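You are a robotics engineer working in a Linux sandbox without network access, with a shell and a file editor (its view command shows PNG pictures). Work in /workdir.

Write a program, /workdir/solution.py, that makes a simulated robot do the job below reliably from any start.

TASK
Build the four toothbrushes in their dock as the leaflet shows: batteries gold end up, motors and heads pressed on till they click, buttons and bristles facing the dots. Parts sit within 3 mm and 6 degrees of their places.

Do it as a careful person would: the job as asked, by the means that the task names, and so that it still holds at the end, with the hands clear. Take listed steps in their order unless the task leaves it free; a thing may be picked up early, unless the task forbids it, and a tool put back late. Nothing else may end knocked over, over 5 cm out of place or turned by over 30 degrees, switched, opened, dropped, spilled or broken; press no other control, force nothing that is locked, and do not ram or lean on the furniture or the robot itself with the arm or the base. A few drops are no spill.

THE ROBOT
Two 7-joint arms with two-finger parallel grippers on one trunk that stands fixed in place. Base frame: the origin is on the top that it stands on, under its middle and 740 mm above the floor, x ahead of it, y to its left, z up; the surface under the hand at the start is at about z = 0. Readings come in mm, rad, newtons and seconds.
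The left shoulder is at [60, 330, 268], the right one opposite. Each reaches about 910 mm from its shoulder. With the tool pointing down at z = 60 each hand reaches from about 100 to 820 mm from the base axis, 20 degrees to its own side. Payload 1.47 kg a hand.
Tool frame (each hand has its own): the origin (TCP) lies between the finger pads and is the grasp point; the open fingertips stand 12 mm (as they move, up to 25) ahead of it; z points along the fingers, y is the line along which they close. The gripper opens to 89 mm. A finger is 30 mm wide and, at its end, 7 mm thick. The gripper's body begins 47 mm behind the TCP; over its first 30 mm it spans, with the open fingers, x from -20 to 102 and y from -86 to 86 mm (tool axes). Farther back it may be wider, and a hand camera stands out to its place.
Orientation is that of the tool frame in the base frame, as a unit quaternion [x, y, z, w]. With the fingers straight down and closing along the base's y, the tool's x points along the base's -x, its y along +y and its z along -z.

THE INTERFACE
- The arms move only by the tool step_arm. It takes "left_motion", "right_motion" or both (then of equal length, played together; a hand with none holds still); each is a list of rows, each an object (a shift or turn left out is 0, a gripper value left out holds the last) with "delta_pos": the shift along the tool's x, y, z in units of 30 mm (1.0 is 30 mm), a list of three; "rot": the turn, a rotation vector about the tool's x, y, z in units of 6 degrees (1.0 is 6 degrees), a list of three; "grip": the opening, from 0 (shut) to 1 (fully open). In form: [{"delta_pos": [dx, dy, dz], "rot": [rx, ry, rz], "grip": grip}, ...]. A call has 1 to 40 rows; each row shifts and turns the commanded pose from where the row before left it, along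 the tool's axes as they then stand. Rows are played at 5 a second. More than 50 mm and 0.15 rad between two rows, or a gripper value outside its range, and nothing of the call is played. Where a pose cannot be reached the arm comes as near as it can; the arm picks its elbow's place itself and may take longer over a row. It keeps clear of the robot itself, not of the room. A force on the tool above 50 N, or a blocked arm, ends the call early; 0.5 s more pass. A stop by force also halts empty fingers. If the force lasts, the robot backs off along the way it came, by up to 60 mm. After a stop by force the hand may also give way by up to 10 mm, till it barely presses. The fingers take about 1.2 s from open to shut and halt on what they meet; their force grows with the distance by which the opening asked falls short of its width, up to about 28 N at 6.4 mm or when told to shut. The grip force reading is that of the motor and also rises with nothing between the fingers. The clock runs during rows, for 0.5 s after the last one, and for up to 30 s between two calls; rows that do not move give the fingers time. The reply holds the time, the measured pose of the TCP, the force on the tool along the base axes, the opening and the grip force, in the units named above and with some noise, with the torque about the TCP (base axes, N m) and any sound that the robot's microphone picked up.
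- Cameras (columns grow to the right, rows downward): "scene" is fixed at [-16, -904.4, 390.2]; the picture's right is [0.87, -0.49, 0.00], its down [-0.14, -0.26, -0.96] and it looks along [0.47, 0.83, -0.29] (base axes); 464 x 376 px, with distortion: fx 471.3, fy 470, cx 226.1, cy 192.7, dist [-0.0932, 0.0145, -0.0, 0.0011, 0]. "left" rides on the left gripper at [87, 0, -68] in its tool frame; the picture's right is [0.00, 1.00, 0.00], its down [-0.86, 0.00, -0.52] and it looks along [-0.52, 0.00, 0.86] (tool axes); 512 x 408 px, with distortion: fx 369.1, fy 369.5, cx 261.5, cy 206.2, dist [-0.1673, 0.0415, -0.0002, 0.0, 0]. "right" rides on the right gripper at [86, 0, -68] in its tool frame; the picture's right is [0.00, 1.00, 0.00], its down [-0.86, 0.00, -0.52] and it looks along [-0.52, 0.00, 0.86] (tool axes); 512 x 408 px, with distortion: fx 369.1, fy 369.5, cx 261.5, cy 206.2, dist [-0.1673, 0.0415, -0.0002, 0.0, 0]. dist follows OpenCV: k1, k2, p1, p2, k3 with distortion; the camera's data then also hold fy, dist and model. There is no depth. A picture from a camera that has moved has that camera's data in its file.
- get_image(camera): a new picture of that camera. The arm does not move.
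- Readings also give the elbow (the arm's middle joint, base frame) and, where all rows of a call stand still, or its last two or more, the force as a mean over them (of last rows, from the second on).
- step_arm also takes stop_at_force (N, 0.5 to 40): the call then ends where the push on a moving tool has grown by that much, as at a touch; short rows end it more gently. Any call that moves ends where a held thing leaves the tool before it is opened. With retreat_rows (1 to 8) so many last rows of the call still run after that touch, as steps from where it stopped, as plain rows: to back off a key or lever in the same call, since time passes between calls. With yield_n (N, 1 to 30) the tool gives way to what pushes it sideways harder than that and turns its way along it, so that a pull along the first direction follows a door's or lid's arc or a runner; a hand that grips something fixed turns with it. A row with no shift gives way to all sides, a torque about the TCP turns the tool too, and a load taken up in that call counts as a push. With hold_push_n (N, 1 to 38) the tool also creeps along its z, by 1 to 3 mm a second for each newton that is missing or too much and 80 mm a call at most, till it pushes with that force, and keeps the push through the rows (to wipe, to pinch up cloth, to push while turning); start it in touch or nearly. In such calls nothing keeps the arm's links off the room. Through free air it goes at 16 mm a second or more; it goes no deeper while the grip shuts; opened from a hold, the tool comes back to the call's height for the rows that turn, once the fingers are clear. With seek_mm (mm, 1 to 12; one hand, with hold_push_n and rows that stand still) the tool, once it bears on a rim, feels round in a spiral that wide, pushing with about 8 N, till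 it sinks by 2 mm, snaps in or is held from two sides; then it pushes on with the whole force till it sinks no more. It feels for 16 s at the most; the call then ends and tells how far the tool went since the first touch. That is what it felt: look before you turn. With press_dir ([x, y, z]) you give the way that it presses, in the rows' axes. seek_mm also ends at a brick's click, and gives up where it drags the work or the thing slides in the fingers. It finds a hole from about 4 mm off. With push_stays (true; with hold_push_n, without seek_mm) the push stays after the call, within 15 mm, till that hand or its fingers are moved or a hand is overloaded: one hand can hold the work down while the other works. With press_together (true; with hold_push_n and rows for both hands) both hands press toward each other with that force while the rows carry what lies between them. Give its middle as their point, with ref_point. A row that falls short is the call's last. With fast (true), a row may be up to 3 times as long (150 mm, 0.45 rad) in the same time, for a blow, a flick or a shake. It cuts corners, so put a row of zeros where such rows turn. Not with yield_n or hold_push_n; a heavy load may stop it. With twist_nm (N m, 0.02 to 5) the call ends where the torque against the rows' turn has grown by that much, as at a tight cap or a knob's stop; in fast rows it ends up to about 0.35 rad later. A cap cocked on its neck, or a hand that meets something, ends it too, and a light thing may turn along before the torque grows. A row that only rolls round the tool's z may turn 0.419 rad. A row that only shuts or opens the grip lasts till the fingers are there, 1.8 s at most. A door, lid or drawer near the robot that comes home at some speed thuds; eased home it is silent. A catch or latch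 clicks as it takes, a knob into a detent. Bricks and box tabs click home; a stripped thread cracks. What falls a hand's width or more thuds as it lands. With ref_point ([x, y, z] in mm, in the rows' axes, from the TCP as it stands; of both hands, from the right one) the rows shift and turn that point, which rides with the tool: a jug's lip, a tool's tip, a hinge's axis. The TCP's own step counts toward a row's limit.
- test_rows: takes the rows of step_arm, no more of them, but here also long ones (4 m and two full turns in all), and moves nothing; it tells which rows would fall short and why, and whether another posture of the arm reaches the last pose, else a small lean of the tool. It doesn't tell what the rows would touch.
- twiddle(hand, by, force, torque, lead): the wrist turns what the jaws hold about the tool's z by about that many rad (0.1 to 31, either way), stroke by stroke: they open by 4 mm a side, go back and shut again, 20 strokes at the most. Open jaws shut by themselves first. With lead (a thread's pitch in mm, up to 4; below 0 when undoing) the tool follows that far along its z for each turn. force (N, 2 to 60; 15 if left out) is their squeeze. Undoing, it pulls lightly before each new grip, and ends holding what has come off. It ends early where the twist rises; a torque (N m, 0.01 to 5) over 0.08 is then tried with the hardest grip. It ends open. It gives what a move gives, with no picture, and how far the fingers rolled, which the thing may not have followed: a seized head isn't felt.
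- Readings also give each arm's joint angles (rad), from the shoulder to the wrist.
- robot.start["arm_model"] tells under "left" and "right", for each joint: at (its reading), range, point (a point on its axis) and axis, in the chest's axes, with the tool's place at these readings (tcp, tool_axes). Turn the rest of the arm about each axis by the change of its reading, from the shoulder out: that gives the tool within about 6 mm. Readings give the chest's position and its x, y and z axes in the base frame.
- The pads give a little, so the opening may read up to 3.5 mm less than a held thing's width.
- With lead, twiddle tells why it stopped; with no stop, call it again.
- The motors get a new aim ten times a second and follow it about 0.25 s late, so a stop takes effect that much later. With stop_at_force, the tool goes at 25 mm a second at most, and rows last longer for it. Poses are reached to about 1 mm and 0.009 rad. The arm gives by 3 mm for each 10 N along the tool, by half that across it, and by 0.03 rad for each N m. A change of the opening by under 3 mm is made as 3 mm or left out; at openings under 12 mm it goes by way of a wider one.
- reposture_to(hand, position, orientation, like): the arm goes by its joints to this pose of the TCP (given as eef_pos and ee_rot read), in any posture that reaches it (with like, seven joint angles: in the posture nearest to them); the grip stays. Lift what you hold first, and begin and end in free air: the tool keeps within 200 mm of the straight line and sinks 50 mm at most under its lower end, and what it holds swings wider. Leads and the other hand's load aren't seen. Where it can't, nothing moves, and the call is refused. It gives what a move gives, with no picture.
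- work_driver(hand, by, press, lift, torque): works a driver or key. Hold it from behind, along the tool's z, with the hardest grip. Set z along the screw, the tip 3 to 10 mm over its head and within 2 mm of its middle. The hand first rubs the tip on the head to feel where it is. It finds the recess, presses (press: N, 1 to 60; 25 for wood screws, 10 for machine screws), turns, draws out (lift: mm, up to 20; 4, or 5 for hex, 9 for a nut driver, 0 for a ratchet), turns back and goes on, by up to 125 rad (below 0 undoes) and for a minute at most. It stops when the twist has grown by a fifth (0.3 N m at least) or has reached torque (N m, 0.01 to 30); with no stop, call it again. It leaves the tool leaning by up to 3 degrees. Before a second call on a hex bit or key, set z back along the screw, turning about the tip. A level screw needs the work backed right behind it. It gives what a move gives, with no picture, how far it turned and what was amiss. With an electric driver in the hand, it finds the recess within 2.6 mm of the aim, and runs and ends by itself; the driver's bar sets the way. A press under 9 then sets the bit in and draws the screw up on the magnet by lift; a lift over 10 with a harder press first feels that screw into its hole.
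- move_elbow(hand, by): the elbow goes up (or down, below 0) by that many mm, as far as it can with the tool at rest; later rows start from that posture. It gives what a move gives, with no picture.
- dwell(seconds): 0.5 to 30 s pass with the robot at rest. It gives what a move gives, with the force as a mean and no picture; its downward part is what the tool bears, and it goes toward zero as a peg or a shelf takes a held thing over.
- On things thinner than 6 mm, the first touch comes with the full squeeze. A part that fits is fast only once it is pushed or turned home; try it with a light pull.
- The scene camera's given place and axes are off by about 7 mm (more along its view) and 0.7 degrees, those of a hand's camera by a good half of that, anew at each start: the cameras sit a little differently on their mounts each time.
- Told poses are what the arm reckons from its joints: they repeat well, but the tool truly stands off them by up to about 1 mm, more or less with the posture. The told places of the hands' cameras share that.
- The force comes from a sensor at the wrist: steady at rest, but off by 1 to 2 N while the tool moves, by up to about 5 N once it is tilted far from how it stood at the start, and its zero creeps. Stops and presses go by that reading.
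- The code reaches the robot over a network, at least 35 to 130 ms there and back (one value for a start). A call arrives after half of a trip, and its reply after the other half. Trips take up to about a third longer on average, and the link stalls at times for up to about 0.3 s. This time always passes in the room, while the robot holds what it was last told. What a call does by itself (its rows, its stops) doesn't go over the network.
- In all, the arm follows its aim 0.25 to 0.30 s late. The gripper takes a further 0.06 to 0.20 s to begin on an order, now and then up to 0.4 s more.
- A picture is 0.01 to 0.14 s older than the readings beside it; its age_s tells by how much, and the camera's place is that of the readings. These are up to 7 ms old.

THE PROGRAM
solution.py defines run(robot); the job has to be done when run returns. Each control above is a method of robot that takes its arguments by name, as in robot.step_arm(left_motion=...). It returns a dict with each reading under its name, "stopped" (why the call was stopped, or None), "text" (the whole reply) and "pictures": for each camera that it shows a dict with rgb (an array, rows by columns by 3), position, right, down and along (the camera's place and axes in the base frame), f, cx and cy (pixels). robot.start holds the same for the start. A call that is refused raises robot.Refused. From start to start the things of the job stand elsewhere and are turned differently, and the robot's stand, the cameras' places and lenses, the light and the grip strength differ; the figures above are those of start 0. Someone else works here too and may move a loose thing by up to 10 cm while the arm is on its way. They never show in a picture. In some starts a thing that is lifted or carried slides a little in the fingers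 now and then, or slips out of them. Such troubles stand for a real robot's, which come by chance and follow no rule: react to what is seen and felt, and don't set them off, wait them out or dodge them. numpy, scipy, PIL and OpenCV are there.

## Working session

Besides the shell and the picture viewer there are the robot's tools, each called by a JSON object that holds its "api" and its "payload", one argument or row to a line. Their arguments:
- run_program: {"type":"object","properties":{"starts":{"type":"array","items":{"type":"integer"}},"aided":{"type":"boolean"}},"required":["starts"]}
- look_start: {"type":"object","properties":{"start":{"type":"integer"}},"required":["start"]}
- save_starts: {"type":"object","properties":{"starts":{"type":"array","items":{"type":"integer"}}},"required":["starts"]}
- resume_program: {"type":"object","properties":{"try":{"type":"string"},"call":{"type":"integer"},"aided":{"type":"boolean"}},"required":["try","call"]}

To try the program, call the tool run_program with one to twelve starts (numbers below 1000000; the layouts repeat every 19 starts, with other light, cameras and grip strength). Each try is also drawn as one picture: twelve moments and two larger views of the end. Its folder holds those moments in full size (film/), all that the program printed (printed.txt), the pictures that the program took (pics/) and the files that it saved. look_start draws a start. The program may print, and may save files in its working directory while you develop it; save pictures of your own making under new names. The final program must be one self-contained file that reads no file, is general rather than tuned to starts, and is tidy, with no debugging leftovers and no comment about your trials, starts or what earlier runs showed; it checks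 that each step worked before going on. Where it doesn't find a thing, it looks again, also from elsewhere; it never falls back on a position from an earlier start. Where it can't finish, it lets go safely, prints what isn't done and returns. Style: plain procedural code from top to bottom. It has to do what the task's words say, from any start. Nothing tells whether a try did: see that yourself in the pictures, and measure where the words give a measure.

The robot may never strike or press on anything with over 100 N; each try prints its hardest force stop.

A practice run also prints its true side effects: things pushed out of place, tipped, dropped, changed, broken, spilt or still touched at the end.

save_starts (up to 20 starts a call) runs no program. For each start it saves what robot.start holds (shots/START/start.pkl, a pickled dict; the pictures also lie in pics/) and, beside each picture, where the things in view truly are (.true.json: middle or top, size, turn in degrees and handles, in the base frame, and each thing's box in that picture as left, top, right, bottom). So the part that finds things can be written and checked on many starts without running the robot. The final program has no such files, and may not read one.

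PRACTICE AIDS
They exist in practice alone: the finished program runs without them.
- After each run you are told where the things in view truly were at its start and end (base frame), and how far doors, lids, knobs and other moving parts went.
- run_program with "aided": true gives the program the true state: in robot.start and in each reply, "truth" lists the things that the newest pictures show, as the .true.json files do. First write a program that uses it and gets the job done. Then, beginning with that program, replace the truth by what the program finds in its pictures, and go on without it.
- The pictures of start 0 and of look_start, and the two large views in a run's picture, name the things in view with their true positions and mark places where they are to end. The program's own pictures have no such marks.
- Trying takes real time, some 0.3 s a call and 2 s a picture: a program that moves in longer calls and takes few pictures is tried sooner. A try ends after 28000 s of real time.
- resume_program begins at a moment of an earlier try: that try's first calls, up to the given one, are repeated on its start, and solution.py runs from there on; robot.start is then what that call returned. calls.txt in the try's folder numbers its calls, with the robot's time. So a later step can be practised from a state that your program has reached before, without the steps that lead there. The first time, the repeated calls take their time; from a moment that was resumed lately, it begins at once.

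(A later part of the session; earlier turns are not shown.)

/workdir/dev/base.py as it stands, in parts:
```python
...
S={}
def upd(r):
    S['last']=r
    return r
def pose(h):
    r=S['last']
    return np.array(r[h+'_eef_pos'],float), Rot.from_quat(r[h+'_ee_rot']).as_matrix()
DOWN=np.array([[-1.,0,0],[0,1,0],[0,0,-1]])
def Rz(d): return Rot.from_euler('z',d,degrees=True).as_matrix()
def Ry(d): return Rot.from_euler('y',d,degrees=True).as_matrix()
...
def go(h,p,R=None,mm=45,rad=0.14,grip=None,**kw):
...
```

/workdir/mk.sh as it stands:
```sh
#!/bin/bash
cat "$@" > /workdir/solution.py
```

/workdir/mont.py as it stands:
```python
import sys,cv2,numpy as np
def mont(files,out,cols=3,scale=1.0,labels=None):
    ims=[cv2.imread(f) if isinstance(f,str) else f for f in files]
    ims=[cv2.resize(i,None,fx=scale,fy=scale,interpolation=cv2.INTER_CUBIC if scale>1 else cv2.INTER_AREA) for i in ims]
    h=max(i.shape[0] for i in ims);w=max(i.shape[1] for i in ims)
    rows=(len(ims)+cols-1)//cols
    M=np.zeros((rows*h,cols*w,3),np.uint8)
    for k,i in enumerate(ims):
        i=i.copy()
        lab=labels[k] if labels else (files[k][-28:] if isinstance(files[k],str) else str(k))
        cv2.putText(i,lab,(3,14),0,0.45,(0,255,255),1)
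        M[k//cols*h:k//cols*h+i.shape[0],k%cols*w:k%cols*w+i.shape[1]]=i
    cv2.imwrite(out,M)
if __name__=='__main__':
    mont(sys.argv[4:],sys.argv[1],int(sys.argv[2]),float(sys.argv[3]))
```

View /workdir/v/a.png

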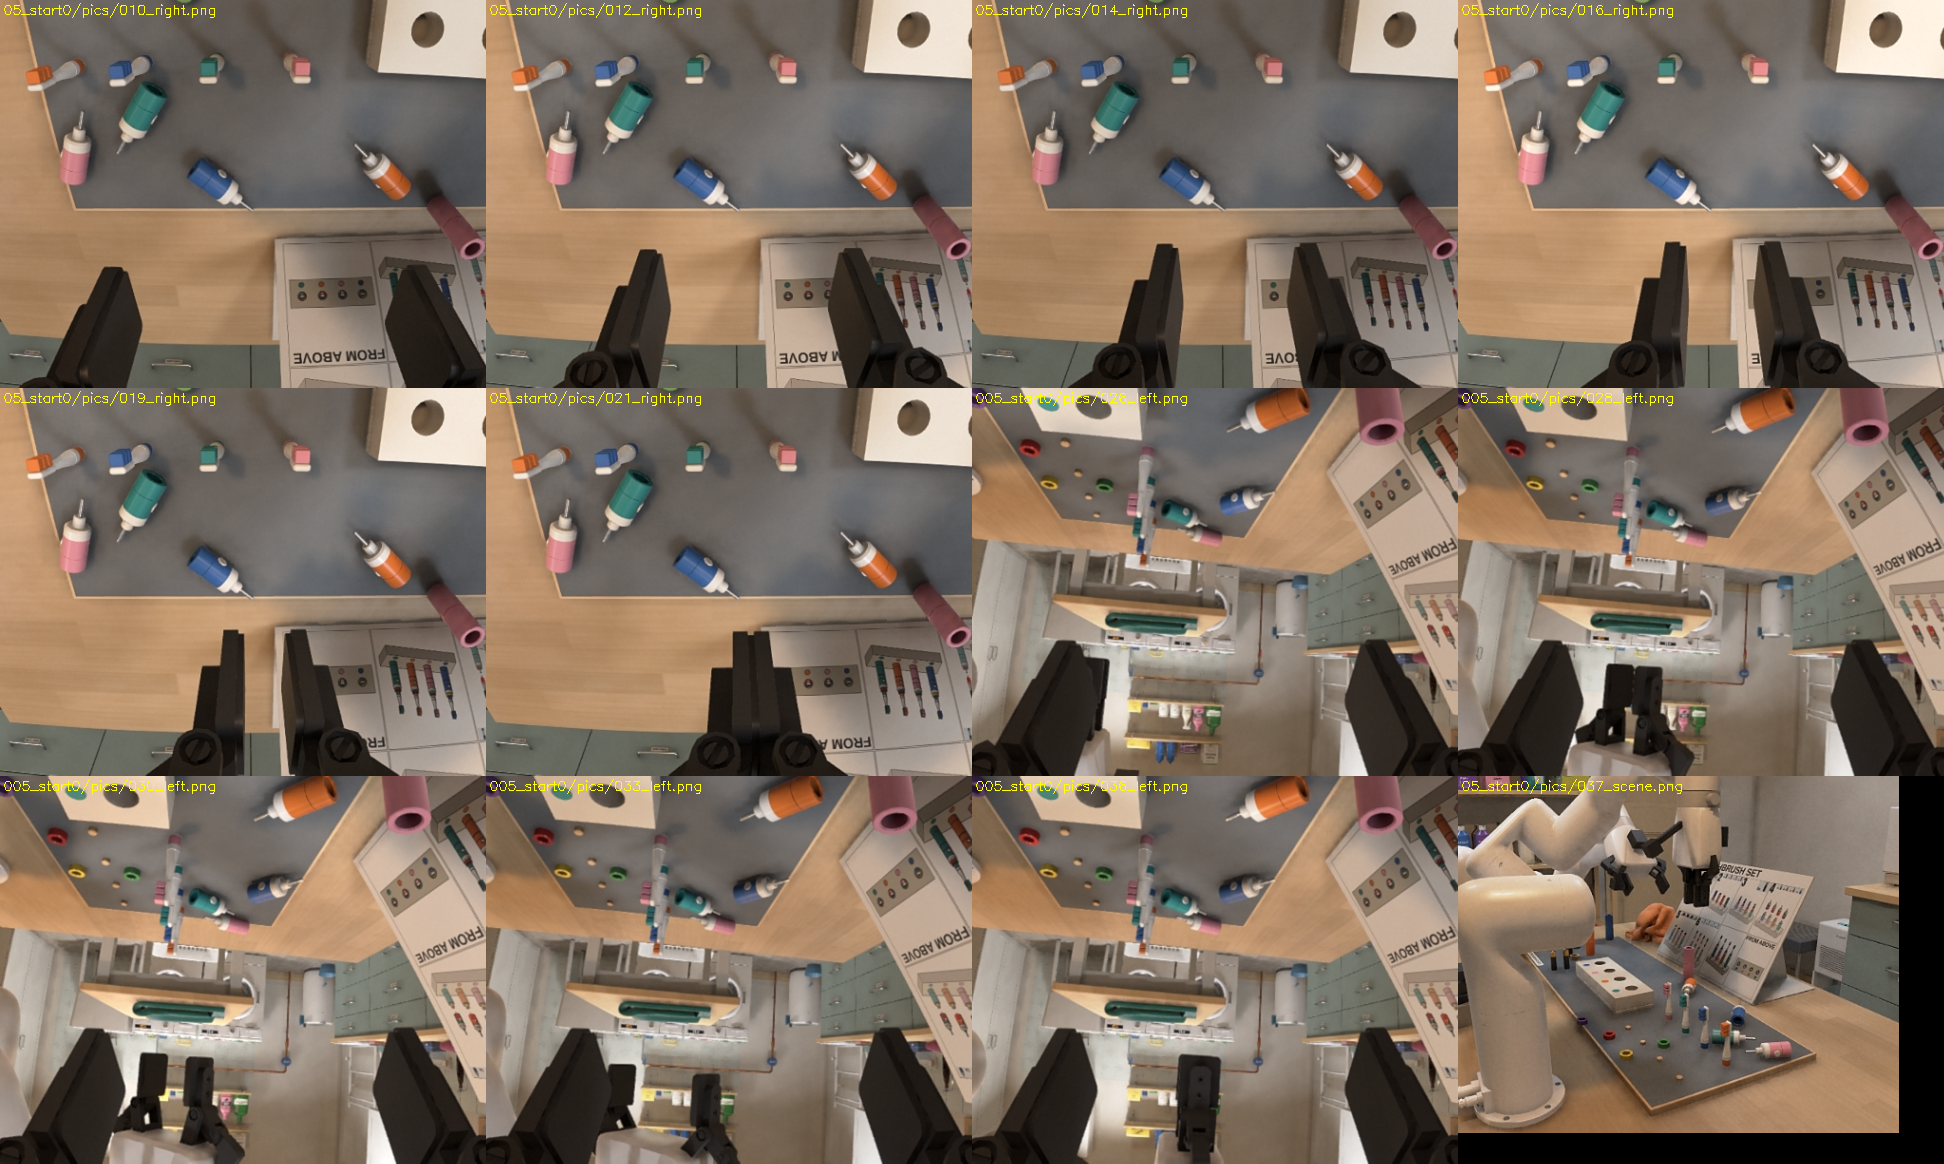

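```bash
cd /workdir; cat > dev/kin.py <<'E'
def turn_about(axis, angle):
    k = np.cross(np.eye(3), axis / np.linalg.norm(axis))
    angle = np.asarray(angle, float)[..., None, None]
    return np.eye(3) + np.sin(angle) * k + (1 - np.cos(angle)) * (k @ k)
def forward(hand, q):
    m = S['model'][hand]
    R = np.tile(np.eye(3), (len(q), 1, 1)); t = np.tile(S['chest'], (len(q), 1))
    points, axes = [], []
    for j in range(7):
        p, a = np.array(m['point'][j]), np.array(m['axis'][j])
        points.append(R @ p + t); axes.append(R @ a)
        R = R @ turn_about(a, q[:, j] - m['at'][j])
        t = points[-1] - R @ p
    return R @ np.array(m['tcp']) + t, R @ np.array(m['tool_axes']).T, np.stack(points, 1), np.stack(axes, 1)
def solve(hand,q,p,R,free,n=30):
    q=q.copy()
    for _ in range(n):
        tp,tR,pts,ax=forward(hand,q)
        e=np.hstack([(p-tp)/300,Rot.from_matrix(R@tR.transpose(0,2,1)).as_rotvec()])
        J=np.concatenate([np.cross(ax,tp[:,None]-pts)/300,ax],2).transpose(0,2,1)*free
        d=(J.transpose(0,2,1)@np.linalg.solve(J@J.transpose(0,2,1)+1e-3*np.eye(6),e[...,None]))[...,0]
        q+=d/np.maximum(1,np.abs(d).max(1,keepdims=True)/0.5)
    return q,np.linalg.norm(e,axis=1)
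def postures(hand,p,R):
    m=S['model'][hand];sh=np.array(m['point'][0])+S['chest'];w=p-250*R[:,2]-sh
    q1=np.arctan2(w[1],w[0])*m['axis'][0][2]
    seeds=np.array([[q1-q3*0.7,-0.2,q3,2.1,q5,q6,0] for q3 in (0,-.5,.5,-1,1) for q5,q6 in ((0,1),(1.5,1),(-1.5,1),(0,-1),(3,1))])
    _,tR,_,ax=forward(hand,seeds)
    x=np.cross(np.cross(ax[:,6],R[:,0]),ax[:,6])
    seeds[:,6]=np.arctan2((np.cross(tR[:,:,0],x)*ax[:,6]).sum(1),(tR[:,:,0]*x).sum(1))
    q,e=solve(hand,seeds,p,R,np.array([1,1,0,1,1,1,1]))
    lim=np.array(m['range']);mid=lim.mean(1)
    q=(q-mid+np.pi)%(2*np.pi)-np.pi+mid
    margin=np.minimum(q-lim[:,0],lim[:,1]-q)
    cost=np.abs(q[:,2])+0.3*np.abs(q[:,4])+5*(np.maximum(0,0.35-margin)).sum(1)
    ok=(e<2e-3)&(margin.min(1)>0.03)
    return q[ok][np.argsort(cost[ok])]
def jump(h,p,R):
    p=np.array(p,float)
    for q in postures(h,p,R)[:4]:
        try:
            r=upd(S['robot'].reposture_to(hand=h,position=list(p),orientation=list(Rot.from_matrix(R).as_quat()),like=list(q)))
        except S['robot'].Refused as e:
            print('refused',p,e);continue
        p2,R2=pose(h)
        print(h,'jump',np.round(p),'err',np.round(p2-p,1),'t',r['t'],'q',np.round(q,2),'dq',np.round(r[h+'_joint angles']-q,2),r['stopped'])
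        return True
    print('no jump',p);return False
def init(robot):
    S['robot']=robot;upd(robot.start);S['model']=robot.start['arm_model'];S['chest']=np.array(robot.start['chest position']);S['n']=0
def keep(h,tag):
    r=S['robot'].get_image(camera=h);S['n']+=1
    pickle.dump({'pic':r['pictures'][h],'truth':r.get('truth'),'last':{k:v for k,v in S['last'].items() if k not in('pictures','truth','arm_model')},'hand':h},open(f"{S['n']:03d}_{h}_{tag}.pkl",'wb'))
def aim(cam,target,yaw):
    """tool pose with the camera at cam, looking (10 deg above its middle) at target"""
    d=np.array(target,float)-cam;d/=np.linalg.norm(d)
    y=Rz(yaw)@[0,1,0];y=y-d*(y@d);y/=np.linalg.norm(y)
    R=np.stack([np.cross(y,d),y,d],1)@Ry(21)
    return np.array(cam)-R@[87,0,-68],R
E
python3 - <<'E'
exec(open('dev/base.py').read());exec(open('dev/kin.py').read())
d=pickle.load(open('shots/0/start.pkl','rb'))
S['model']=d['arm_model'];S['chest']=np.array(d['chest position'])
print(forward('right',np.array([[-1.541, -1.525, 0.916, 2.257, 1.08, 2.028, 2.353],[1.347, -1.126, -1.26, 2.546, -1.072, 1.374, -2.368]]))[0])
np.set_printoptions(precision=2,suppress=True,linewidth=150)
for h in ('right','left'):
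  p,R,pts,ax=forward(h,np.zeros((1,7)));print(p,R,pts,ax)
t=time.time()
for p,R in [([400,-250,250],DOWN),([400,-250,250],Rz(-90)@DOWN),([330,-30,150],Ry(-70)@DOWN),([330,-30,150],Rz(60)@Ry(-70)@DOWN),([330,-30,150],Rz(180)@Ry(-70)@DOWN),([102,-421,25],Rz(-65)@Ry(30)@DOWN)]:
    print(postures('right',np.array(p,float),R)[:3])
print(time.time()-t)
print(aim([300,0,400],[300,0,0],0))
E
```

```text
[[ 399.90233227 -250.31817082  250.6642871 ]
 [ 398.68134181 -350.70200184  128.9612765 ]]
[[ -41.22 -330.13 1150.42]] [[[-1.  0. -0.]
  [-0. -1.  0.]
  [-0.  0.  1.]]] [[[  59.9  -330.1   268.1 ]
  [  59.9  -330.1   268.1 ]
  [  59.94 -330.12  561.06]
  [ 112.36 -330.12  561.14]
  [  34.85 -330.13  903.68]
  [  34.85 -330.13  903.68]
  [ -41.16 -330.16 1000.62]]] [[[ 0.  0.  1.]
  [ 0.  1.  0.]
  [-0.  0.  1.]
  [ 0.  1. -0.]
  [-0.  0.  1.]
  [-0.  1. -0.]
  [-0.  0.  1.]]]
[[ -41.09  329.84 1150.42]] [[[-1.  0. -0.]
  [-0. -1. -0.]
  [-0. -0.  1.]]] [[[  59.9   329.9   268.1 ]
  [  59.9   329.9   268.1 ]
  [  59.92  329.87  561.09]
  [ 112.41  329.9   561.16]
  [  34.87  329.88  903.66]
  [  34.87  329.88  903.66]
  [ -41.12  329.83 1000.62]]] [[[ 0.  0. -1.]
  [-0.  1.  0.]
  [-0.  0. -1.]
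  [-0.  1.  0.]
  [ 0.  0. -1.]
  [-0.  1.  0.]
  [ 0.  0. -1.]]]
[[ 0.81 -0.49 -0.5   2.38 -0.24  1.21 -2.69]
 [ 0.81 -0.49 -0.5   2.38 -0.24  1.21 -2.69]
 [ 0.81 -0.49 -0.5   2.38 -0.24  1.21 -2.69]]
[[ 0.23 -0.42  0.    2.39 -0.    1.18 -1.34]
 [ 0.23 -0.42  0.    2.39 -0.    1.18 -1.34]
 [ 0.23 -0.42  0.    2.39 -0.    1.18 -1.34]]
[[ 1.34 -0.04  0.    2.7  -1.6   1.16 -0.52]
 [ 1.34 -0.04  0.    2.7  -1.6   1.16 -0.52]
 [ 1.34 -0.04  0.    2.7  -1.6   1.16 -0.52]]
[[ 0.71 -0.3   0.    2.93  2.67  0.74  0.24]
 [ 0.71 -0.3   0.    2.93  2.67  0.74  0.24]
 [ 0.71 -0.3   0.    2.93  2.67  0.74  0.24]]
[[0.51 0.72 0.   1.53 0.53 2.01 0.43]
 [0.51 0.72 0.   1.53 0.53 2.01 0.43]
 [0.51 0.72 0.   1.53 0.53 2.01 0.43]]
[[-1.99  0.57  1.    2.65  2.61 -0.8   0.69]
 [-0.28  0.57 -1.    2.65 -2.61 -0.8  -0.69]
 [-1.57  0.4   0.5   2.61  2.92 -0.72  0.29]]
0.08682918548583984
(array([356.85,   0.  , 305.34]), array([[-0.93,  0.  , -0.36],
       [ 0.  ,  1.  ,  0.  ],
       [ 0.36,  0.  , -0.93]]))
```

```bash
cd /workdir; cat > dev/t3.py <<'E'
def run(robot):
    init(robot)
    hd=[t for t in robot.start['truth'] if t['name']=='pink brush head'][0]['centre']
    D=np.array([hd[0]-38,hd[1]+190,48.])
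    go('left',pose('left')[0]*[1,1,0]+[0,0,360]);go('right',pose('right')[0]*[1,1,0]+[0,0,360])
    jump('left',[300,430,380],Rz(20)@DOWN)
    for h,s in(('right',-1),('left',1)):
        for y,cx,tx in ((470,300,190),(470,350,480),(290,350,480),(290,300,190),(110,300,190),(110,350,480)):
            p,R=aim([cx,s*y,430],[tx,s*y,0],0)
            if jump(h,p,R): keep(h,'survey')
        for off,yaw in (((-10,0,230),0),((-130,0,200),0),((0,s*110,220),-s*90),((20,0,230),-s*160),((0,-s*90,230),-s*45)):
            p,R=aim(D+off,D,yaw)
            if jump(h,p,R): keep(h,'dock')
        if h=='right':
            p,R=aim(D+[30,0,260],D+[300,0,30],0)
            if jump(h,p,R): keep(h,'leaflet')
        jump(h,[300,s*430,380],Rz(20*s)@DOWN)
E
./mk.sh dev/base.py dev/kin.py dev/t3.py
```

```text
(no output)
```

{"api": "run_program", "payload": {
  "starts": [1,5],
  "aided": true
}}

```text
start 1: the program ran to its end; ended at 88 s after 49 calls; force stops 0; side effects: none; picture: runs/006_start1/film.png
truly, at the start (base frame, mm): blue brush handle middle [368.0, 361.0, 51.0], turned -169.0 degrees; toothbrush battery middle [317.0, 260.0, 37.0], turned -90.0 degrees; yellow name ring middle [195.0, -278.0, 5.0], turned -80.0 degrees; pink brush handle middle [550.0, 102.0, 35.0], turned -64.0 degrees; toothbrush battery middle [264.0, 259.0, 37.0], turned -121.0 degrees; green name ring middle [211.0, -196.0, 17.0], turned -75.0 degrees; orange brush handle middle [494.0, 399.0, 51.0], turned -174.0 degrees; purple name ring middle [223.0, -144.0, 17.0], turned 101.0 degrees; teal brush handle middle [344.0, 303.0, 51.0], turned -40.0 degrees; red name ring middle [242.0, -30.0, 17.0], turned 103.0 degrees; blue brush motor middle [513.0, -90.0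, 24.0], turned -166.0 degrees; blue brush head middle [360.0, -244.0, 50.0], turned -90.0 degrees; pink brush motor middle [394.0, -311.0, 24.0], turned 136.0 degrees; pink brush head middle [360.0, -120.0, 50.0], turned -90.0 degrees; orange brush motor middle [454.0, -50.0, 24.0], turned 97.0 degrees; orange brush head middle [360.0, -306.0, 50.0], turned -90.0 degrees
truly, at the end (base frame, mm): blue brush handle middle [368.0, 361.0, 51.0], turned -169.0 degrees; toothbrush battery middle [317.0, 260.0, 37.0], turned -90.0 degrees; yellow name ring middle [195.0, -278.0, 5.0], turned -80.0 degrees; pink brush handle middle [550.0, 102.0, 35.0], turned -64.0 degrees; toothbrush battery middle [264.0, 259.0, 37.0], turned -121.0 degrees; green name ring middle [211.0, -196.0, 17.0], turned -75.0 degrees; orange brush handle middle [494.0, 399.0, 51.0], turned -174.0 degrees; toothbrush battery middle [305.0, 417.0, 37.0], turned 103.0 degrees; purple name ring middle [223.0, -144.0, 17.0], turned 101.0 degrees; teal brush handle middle [344.0, 303.0, 51.0], turned -40.0 degrees; toothbrush battery middle [311.0, 497.0, 25.0], turned -165.0 degrees; red name ring middle [242.0, -30.0, 17.0], turned 103.0 degrees; blue brush motor middle [513.0, -90.0, 24.0], turned -166.0 degrees; blue brush head middle [360.0, -244.0, 50.0], turned -90.0 degrees; pink brush motor middle [394.0, -311.0, 24.0], turned 136.0 degrees; pink brush head middle [360.0, -120.0, 50.0], turned -90.0 degrees
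    0.01 -0.   -0.01] None
right jump [322.  53. 209.] err [ 0.2  0.1 -0.2] t 39.7 q [ 0.95 -0.05  0.    2.18  0.07  0.94  2.48] dq [-0.25 -0.    0.24 -0.    0.02  0.   -0.02] None
right jump [281.  89. 188.] err [-0.1 -0.2 -0. ] t 41.5 q [ 1.21  0.07  0.    2.09 -0.33  1.03  1.73] dq [-0.06 -0.    0.06  0.   -0.   -0.   -0.  ] None
no jump [360.74497291 164.25039104 174.68610331]
right jump [461.  70. 290.] err [0.8 0.2 0.3] t 46.5 q [ 0.91  0.07  0.    1.91 -0.5   0.91 -1.97] dq [-0.08  0.    0.08 -0.01 -0.    0.01  0.  ] None
right jump [ 300. -430.  380.] err [-0.1 -0.4 -0.2] t 48.5 q [ 0.56 -0.9  -0.5   2.18 -0.39  1.78 -2.65] dq [-0. -0. -0.  0. -0. -0. -0.] None
left jump [332. 470. 324.] err [-0.1  0.1 -0.3] t 55.5 q [-0.31 -0.1   0.    1.89 -0.19  1.94  2.81] dq [ 0.03 -0.   -0.03  0.    0.   -0.   -0.  ] None
left jump [432. 470. 356.] err [-0.1 -0.4  0.1] t 56.8 q [-0.35 -0.21  0.    1.89 -0.02  1.54  2.8 ] dq [ 0.06  0.   -0.05 -0.   -0.01  0.    0.01] None
left jump [432. 290. 356.] err [-0.5 -0.4 -0.3] t 64.1 q [ 0.71 -0.33 -0.5   1.95 -0.14  1.56 -2.89] dq [-0.04  0.    0.04  0.    0.01 -0.   -0.01] None
left jump [332. 290. 324.] err [ 0.1  0.2 -0.1] t 65.7 q [ 1.26 -0.35 -1.    1.95 -0.08  1.98 -2.77] dq [-0.02  0.01  0.02  0.    0.   -0.   -0.01] None
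left jump [332. 110. 324.] err [ 0.2  0.  -0.1] t 67.9 q [ 0.47  0.    0.    1.78  0.28  1.91 -2.65] dq [ 0.07 -0.   -0.06 -0.   -0.    0.    0.  ] None
left jump [432. 110. 356.] err [ 0.3  0.2 -0.3] t 69.2 q [ 0.51 -0.1   0.    1.77  0.04  1.53 -2.63] dq [ 0.03  0.   -0.03 -0.   -0.    0.   -0.  ] None
left jump [373.  70. 186.] err [-0.3  0.3 -0.8] t 70.5 q [ 0.59  0.05  0.    2.09  0.19  1.28 -2.63] dq [-0.02 -0.    0.02  0.    0.   -0.    0.  ] None
left jump [291.  70. 200.] err [-0.1 -0.4 -0.2] t 72.0 q [ 0.93 -0.48  0.    2.62 -0.22  0.89 -2.08] dq [-0.01 -0.    0.01  0.   -0.   -0.01  0.  ] None
left jump [322.  87. 209.] err [ 0.1 -0.1 -0.2] t 77.8 q [ 0.71 -0.41  0.    2.52  0.09  0.97  2.23] dq [-0.04  0.    0.04 -0.    0.01  0.   -0.01] None
left jump [281.  51. 188.] err [-0.7  0.3 -0.3] t 79.4 q [ 1.06 -0.35  0.    2.54 -0.35  0.97  1.6 ] dq [-0.05  0.    0.05  0.    0.02 -0.   -0.02] None
left jump [361. -24. 175.] err [ 0.3 -0.   0.3] t 85.2 q [ 0.6   0.67  0.5   1.36 -0.35  1.88 -2.78] dq [-0.01 -0.    0.01  0.   -0.01 -0.    0.  ] None
left jump [300. 430. 380.] err [-0.2 -0.1 -0.5] t 87.9 q [ 0.55 -0.9  -0.5   2.18 -0.39  1.77 -2.65] dq [ 0. -0. -0.  0.  0.  0. -0.] None

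start 5: the program ran to its end; ended at 85 s after 51 calls; force stops 0; side effects: none; picture: runs/006_start5/film.png
truly, at the start (base frame, mm): blue brush handle middle [336.0, 349.0, 51.0], turned -144.0 degrees; toothbrush battery middle [191.0, -66.0, 37.0], turned -88.0 degrees; yellow name ring middle [66.0, -241.0, 5.0], turned 119.0 degrees; pink brush handle middle [412.0, 28.0, 51.0], turned 6.0 degrees; toothbrush battery middle [203.0, 226.0, 37.0], turned -171.0 degrees; green name ring middle [273.0, -350.0, 17.0], turned 96.0 degrees; orange brush handle middle [508.0, 307.0, 12.0], turned -107.0 degrees; toothbrush battery middle [263.0, 250.0, 37.0], turned 114.0 degrees; purple name ring middle [148.0, -106.0, 10.0], turned -92.0 degrees; teal brush handle middle [326.0, 432.0, 51.0], turned -26.0 degrees; toothbrush battery middle [267.0, 396.0, 37.0], turned -90.0 degrees; red name ring middle [184.0, -148.0, 17.0], turned -18.0 degrees; blue brush motor middle [444.0, -53.0, 24.0], turned 169.0 degrees; blue brush head middle [310.0, -294.0, 50.0], turned -90.0 degrees; pink brush motor middle [353.0, -287.0, 24.0], turned -166.0 degrees; pink brush head middle [310.0, -170.0, 50.0], turned -90.0 degrees
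truly, at the end (base frame, mm): blue brush handle middle [336.0, 349.0, 51.0], turned -144.0 degrees; toothbrush battery middle [191.0, -66.0, 37.0], turned -88.0 degrees; yellow name ring middle [66.0, -241.0, 5.0], turned 119.0 degrees; pink brush handle middle [412.0, 28.0, 51.0], turned 6.0 degrees; toothbrush battery middle [203.0, 226.0, 37.0], turned -171.0 degrees; green name ring middle [273.0, -350.0, 17.0], turned 96.0 degrees; orange brush handle middle [508.0, 307.0, 12.0], turned -107.0 degrees; toothbrush battery middle [263.0, 250.0, 37.0], turned 114.0 degrees; purple name ring middle [148.0, -106.0, 10.0], turned -92.0 degrees; teal brush handle middle [326.0, 432.0, 51.0], turned -26.0 degrees; toothbrush battery middle [267.0, 396.0, 37.0], turned -90.0 degrees; red name ring middle [184.0, -148.0, 17.0], turned -18.0 degrees; blue brush motor middle [444.0, -53.0, 24.0], turned 169.0 degrees; blue brush head middle [310.0, -294.0, 50.0], turned -90.0 degrees; pink brush motor middle [353.0, -287.0, 24.0], turned -166.0 degrees; pink brush head middle [310.0, -170.0, 50.0], turned -90.0 degrees
 0.07  0.93  2.51] dq [-0.05  0.    0.05 -0.    0.01  0.   -0.01] None
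right jump [231.  39. 188.] err [-0.5  0.2 -0.6] t 35.0 q [ 1.28 -0.13  0.    2.31 -0.33  1.03  1.8 ] dq [ 0.01  0.   -0.01 -0.   -0.    0.   -0.  ] None
right jump [311. 114. 175.] err [0.2 0.4 0. ] t 40.9 q [ 0.84  0.91  0.5   0.95 -0.34  2.05 -2.66] dq [ 0.    0.01  0.01 -0.02 -0.01  0.01  0.  ] None
right jump [411.  20. 290.] err [-0.5 -0.1  0. ] t 43.2 q [ 0.93 -0.16  0.    2.16 -0.51  0.89 -1.94] dq [-0.03 -0.    0.03  0.    0.01 -0.   -0.  ] None
right jump [ 300. -430.  380.] err [ 0.2 -0.3  0. ] t 45.2 q [ 0.55 -0.9  -0.5   2.18 -0.39  1.78 -2.65] dq [ 0.   -0.01 -0.    0.   -0.   -0.    0.01] None
left jump [332. 470. 324.] err [ 0.1 -0.1 -0. ] t 52.1 q [-0.31 -0.1   0.    1.89 -0.19  1.94  2.81] dq [ 0.03  0.   -0.03 -0.    0.    0.01  0.  ] None
left jump [432. 470. 356.] err [0.2 0.5 0.2] t 53.5 q [-0.34 -0.21  0.    1.89 -0.02  1.54  2.8 ] dq [ 0.06  0.01 -0.05 -0.01 -0.01  0.01  0.01] None
left jump [432. 290. 356.] err [0.4 0.  0.5] t 60.8 q [ 0.71 -0.33 -0.5   1.95 -0.14  1.56 -2.89] dq [-0.04  0.    0.03  0.    0.01 -0.   -0.01] None
left jump [332. 290. 324.] err [ 0.2  0.2 -0.5] t 62.4 q [ 1.26 -0.35 -1.    1.95 -0.08  1.98 -2.77] dq [-0.03  0.01  0.02  0.    0.   -0.   -0.01] None
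left jump [332. 110. 324.] err [ 0.1 -0.4 -0.5] t 64.5 q [ 0.47  0.    0.    1.78  0.28  1.91 -2.65] dq [ 0.08 -0.   -0.08  0.   -0.   -0.    0.  ] None
left jump [432. 110. 356.] err [0.3 0.4 0.2] t 65.9 q [ 0.51 -0.1   0.    1.77  0.04  1.53 -2.63] dq [ 0.04  0.   -0.04 -0.01 -0.    0.01  0.  ] None
left jump [323.  20. 186.] err [-0.6 -0.1 -0.1] t 67.4 q [ 0.75  0.02  0.    2.13  0.23  1.25 -2.49] dq [-0.09 -0.    0.09  0.   -0.   -0.    0.  ] None
left jump [241.  20. 200.] err [-0.2  0.3  0.4] t 69.0 q [ 1.14 -0.41  0.    2.56 -0.24  0.92 -1.86] dq [-0.01 -0.    0.01  0.    0.   -0.    0.  ] None
left jump [272.  37. 209.] err [ 0.2 -0.3 -0.2] t 74.8 q [ 0.91 -0.4   0.    2.51  0.07  0.96  2.44] dq [-0.08  0.    0.07 -0.    0.04  0.01 -0.03] None
left jump [231.   1. 188.] err [-0.2 -0.5 -0.6] t 76.5 q [ 1.24 -0.26  0.    2.44 -0.34  1.02  1.77] dq [-0.05  0.    0.05 -0.    0.01 -0.   -0.01] None
left jump [311. -74. 175.] err [-0.2  0.5  0.4] t 82.4 q [ 0.73  0.73  0.5   1.25 -0.3   1.93 -2.68] dq [-0.03  0.01  0.04  0.   -0.02  0.    0.01] None
left jump [300. 430. 380.] err [-0.3 -0.4 -0.2] t 85.4 q [ 0.56 -0.9  -0.5   2.18 -0.39  1.78 -2.65] dq [-0. -0.  0.  0. -0.  0.  0.] None
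```

```bash
cd /workdir; ls runs; cut -c1-200 runs/00*_start5/printed.txt; python3 mont.py v/a.png 6 0.64 $(ls runs/00*_start5/pics/*.png | tail -n +4)
```

```text
002_start1
003_start0
004_start0
005_start0
006_start1
006_start5
left go [392.  246.3 360. ] err [-0.4 -0.8  0.8] [ 0.  -0.1 -0.1] t 1.0 F [-0.3, 0.0, 0.1] op 89.0 q [1.422, -0.75, -0.757, 2.065, -0.492, 1.658, -2.372] []
right go [385.8 -68.6 360. ] err [-0.1 -0.4  0. ] [ 0.1 -0.   0. ] t 2.0 F [0.0, -0.2, -0.3] op 89.0 q [0.648, -0.204, 0.024, 1.88, 0.005, 1.463, -2.47] []
left jump [300. 430. 380.] err [-0.6 -0.4 -0.2] t 4.0 q [ 0.56 -0.9  -0.5   2.18 -0.39  1.78 -2.65] dq [ 0. -0. -0.  0. -0.  0.  0.] None
right jump [ 332. -470.  324.] err [ 0.3 -0.5 -0.3] t 10.7 q [-0.31 -0.1   0.    1.89 -0.19  1.94  2.81] dq [ 0.11 -0.   -0.11  0.   -0.01 -0.    0.01] None
right jump [ 432. -470.  356.] err [-0.3 -0.1  0.3] t 12.1 q [-0.35 -0.21  0.    1.89 -0.02  1.54  2.8 ] dq [ 0.01  0.   -0.01 -0.   -0.01  0.    0.01] None
right jump [ 432. -290.  356.] err [ 0.1 -0.1  0.1] t 19.4 q [ 0.71 -0.33 -0.5   1.95 -0.14  1.56 -2.89] dq [-0.01 -0.    0.01  0.    0.   -0.    0.  ] None
right jump [ 332. -290.  324.] err [-0.1 -0.1 -0.4] t 21.0 q [ 1.26 -0.35 -1.    1.95 -0.08  1.98 -2.77] dq [-0.02  0.01  0.02  0.    0.   -0.   -0.01] None
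right jump [ 332. -110.  324.] err [ 0.3  0.8 -0.4] t 23.1 q [ 0.47  0.    0.    1.78  0.28  1.91 -2.65] dq [ 0.11  0.   -0.11 -0.    0.    0.    0.  ] None
right jump [ 432. -110.  356.] err [-0.1  0.4 -0.4] t 24.5 q [ 0.51 -0.1   0.    1.77  0.04  1.53 -2.63] dq [ 0.08  0.   -0.07 -0.   -0.01  0.    0.01] None
right jump [323.  20. 186.] err [ 0.3  0.4 -0.1] t 25.8 q [ 0.81  0.11  0.    2.02  0.24  1.25 -2.44] dq [-0.09  0.    0.09  0.   -0.01 -0.    0.01] None
right jump [241.  20. 200.] err [ 0.2 -0.1 -0.1] t 27.4 q [ 1.18 -0.28  0.    2.44 -0.25  0.91 -1.81] dq [-0.02  0.    0.02 -0.    0.01 -0.   -0.01] None
right jump [272.   3. 209.] err [-0.3  0.4 -0.2] t 33.2 q [ 0.98 -0.29  0.    2.42  0.07  0.93  2.51] dq [-0.05  0.    0.05 -0.    0.01  0.   -0.01] None
right jump [231.  39. 188.] err [-0.5  0.2 -0.6] t 35.0 q [ 1.28 -0.13  0.    2.31 -0.33  1.03  1.8 ] dq [ 0.01  0.   -0.01 -0.   -0.    0.   -0.  ] None
right jump [311. 114. 175.] err [0.2 0.4 0. ] t 40.9 q [ 0.84  0.91  0.5   0.95 -0.34  2.05 -2.66] dq [ 0.    0.01  0.01 -0.02 -0.01  0.01  0.  ] None
right jump [411.  20. 290.] err [-0.5 -0.1  0. ] t 43.2 q [ 0.93 -0.16  0.    2.16 -0.51  0.89 -1.94] dq [-0.03 -0.    0.03  0.    0.01 -0.   -0.  ] None
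right jump [ 300. -430.  380.] err [ 0.2 -0.3  0. ] t 45.2 q [ 0.55 -0.9  -0.5   2.18 -0.39  1.78 -2.65] dq [ 0.   -0.01 -0.    0.   -0.   -0.    0.01] None
left jump [332. 470. 324.] err [ 0.1 -0.1 -0. ] t 52.1 q [-0.31 -0.1   0.    1.89 -0.19  1.94  2.81] dq [ 0.03  0.   -0.03 -0.    0.    0.01  0.  ] None
left jump [432. 470. 356.] err [0.2 0.5 0.2] t 53.5 q [-0.34 -0.21  0.    1.89 -0.02  1.54  2.8 ] dq [ 0.06  0.01 -0.05 -0.01 -0.01  0.01  0.01] None
left jump [432. 290. 356.] err [0.4 0.  0.5] t 60.8 q [ 0.71 -0.33 -0.5   1.95 -0.14  1.56 -2.89] dq [-0.04  0.    0.03  0.    0.01 -0.   -0.01] None
left jump [332. 290. 324.] err [ 0.2  0.2 -0.5] t 62.4 q [ 1.26 -0.35 -1.    1.95 -0.08  1.98 -2.77] dq [-0.03  0.01  0.02  0.    0.   -0.   -0.01] None
left jump [332. 110. 324.] err [ 0.1 -0.4 -0.5] t 64.5 q [ 0.47  0.    0.    1.78  0.28  1.91 -2.65] dq [ 0.08 -0.   -0.08  0.   -0.   -0.    0.  ] None
left jump [432. 110. 356.] err [0.3 0.4 0.2] t 65.9 q [ 0.51 -0.1   0.    1.77  0.04  1.53 -2.63] dq [ 0.04  0.   -0.04 -0.01 -0.    0.01  0.  ] None
left jump [323.  20. 186.] err [-0.6 -0.1 -0.1] t 67.4 q [ 0.75  0.02  0.    2.13  0.23  1.25 -2.49] dq [-0.09 -0.    0.09  0.   -0.   -0.    0.  ] None
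left jump [241.  20. 200.] err [-0.2  0.3  0.4] t 69.0 q [ 1.14 -0.41  0.    2.56 -0.24  0.92 -1.86] dq [-0.01 -0.    0.01  0.    0.   -0.    0.  ] None
left jump [272.  37. 209.] err [ 0.2 -0.3 -0.2] t 74.8 q [ 0.91 -0.4   0.    2.51  0.07  0.96  2.44] dq [-0.08  0.    0.07 -0.    0.04  0.01 -0.03] None
left jump [231.   1. 188.] err [-0.2 -0.5 -0.6] t 76.5 q [ 1.24 -0.26  0.    2.44 -0.34  1.02  1.77] dq [-0.05  0.    0.05 -0.    0.01 -0.   -0.01] None
left jump [311. -74. 175.] err [-0.2  0.5  0.4] t 82.4 q [ 0.73  0.73  0.5   1.25 -0.3   1.93 -2.68] dq [-0.03  0.01  0.04  0.   -0.02  0.    0.01] None
left jump [300. 430. 380.] err [-0.3 -0.4 -0.2] t 85.4 q [ 0.56 -0.9  -0.5   2.18 -0.39  1.78 -2.65] dq [-0. -0.  0.  0. -0.  0.  0.] None
```

View /workdir/v/a.png

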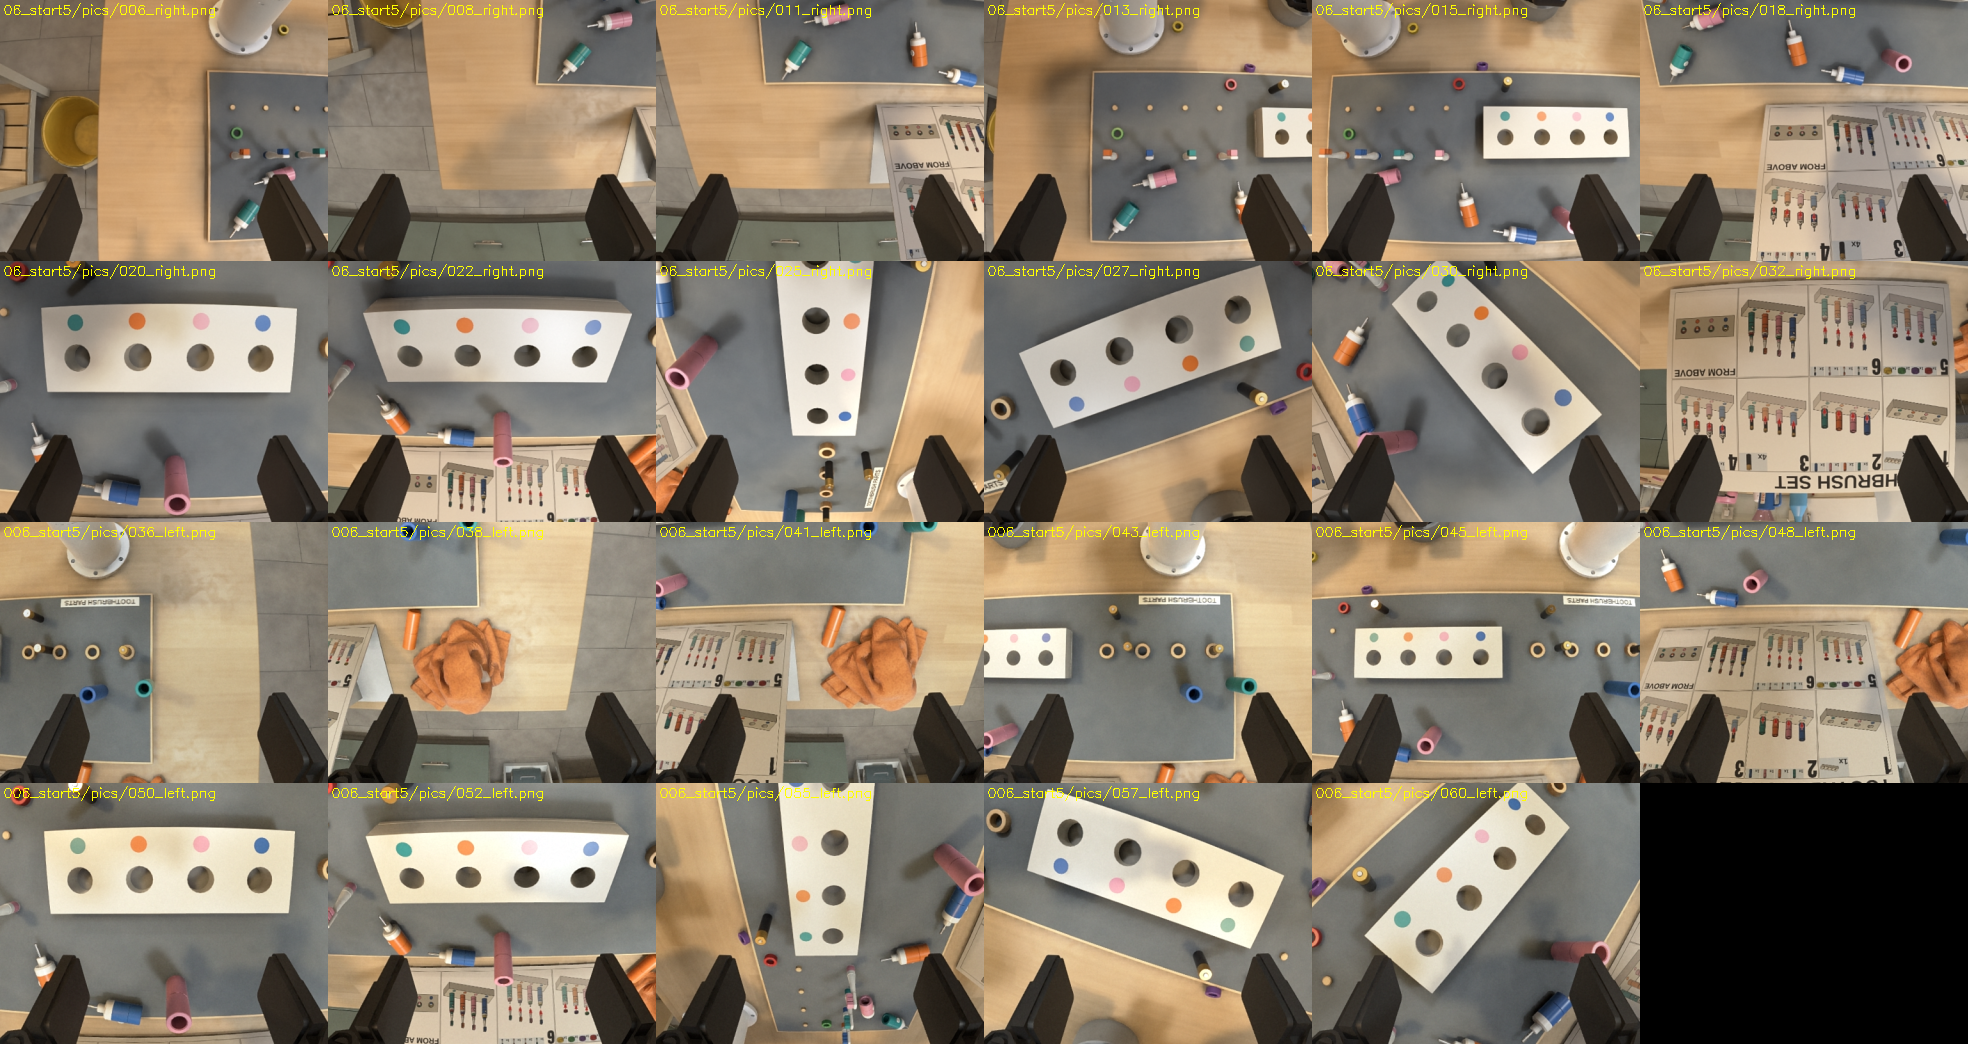

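```bash
cd /workdir; cat > dev/t3.py <<'E'
import sys
def run(robot):
    sys.stdout=open('log.txt','w')
    init(robot)
    hd=[t for t in robot.start['truth'] if t['name']=='pink brush head'][0]['centre']
    D=np.array([hd[0]-38,hd[1]+190,48.])
    go('left',pose('left')[0]*[1,1,0]+[0,0,360]);go('right',pose('right')[0]*[1,1,0]+[0,0,360])
    jump('left',[300,430,380],Rz(30)@DOWN)
    for h,s in(('right',-1),('left',1)):
        for y,cx,tx in ((440,-20,-110),(440,20,150),(260,20,150),(260,-20,-110),(80,-20,-110),(80,20,150)):
            Y=D[1]+s*y
            p,R=aim([D[0]+cx,Y,430],[D[0]+tx,Y,0],s*np.clip((s*Y-180)*0.12,0,45))
            if jump(h,p,R): keep(h,'survey')
        if h=='right':
            p,R=aim(D+[30,0,260],D+[300,0,30],0)
            if jump(h,p,R): keep(h,'leaflet')
        for off,yaw in (((-130,0,200),0),((0,s*60,230),s*10),((0,s*110,230),s*90),((40,0,230),s*180),((0,-s*90,230),s*235)):
            p,R=aim(D+off,D,yaw)
            if jump(h,p,R): keep(h,'dock')
        jump(h,[300,s*430,380],Rz(30*s)@DOWN)
E
./mk.sh dev/base.py dev/kin.py dev/t3.py
```

```text
(no output)
```

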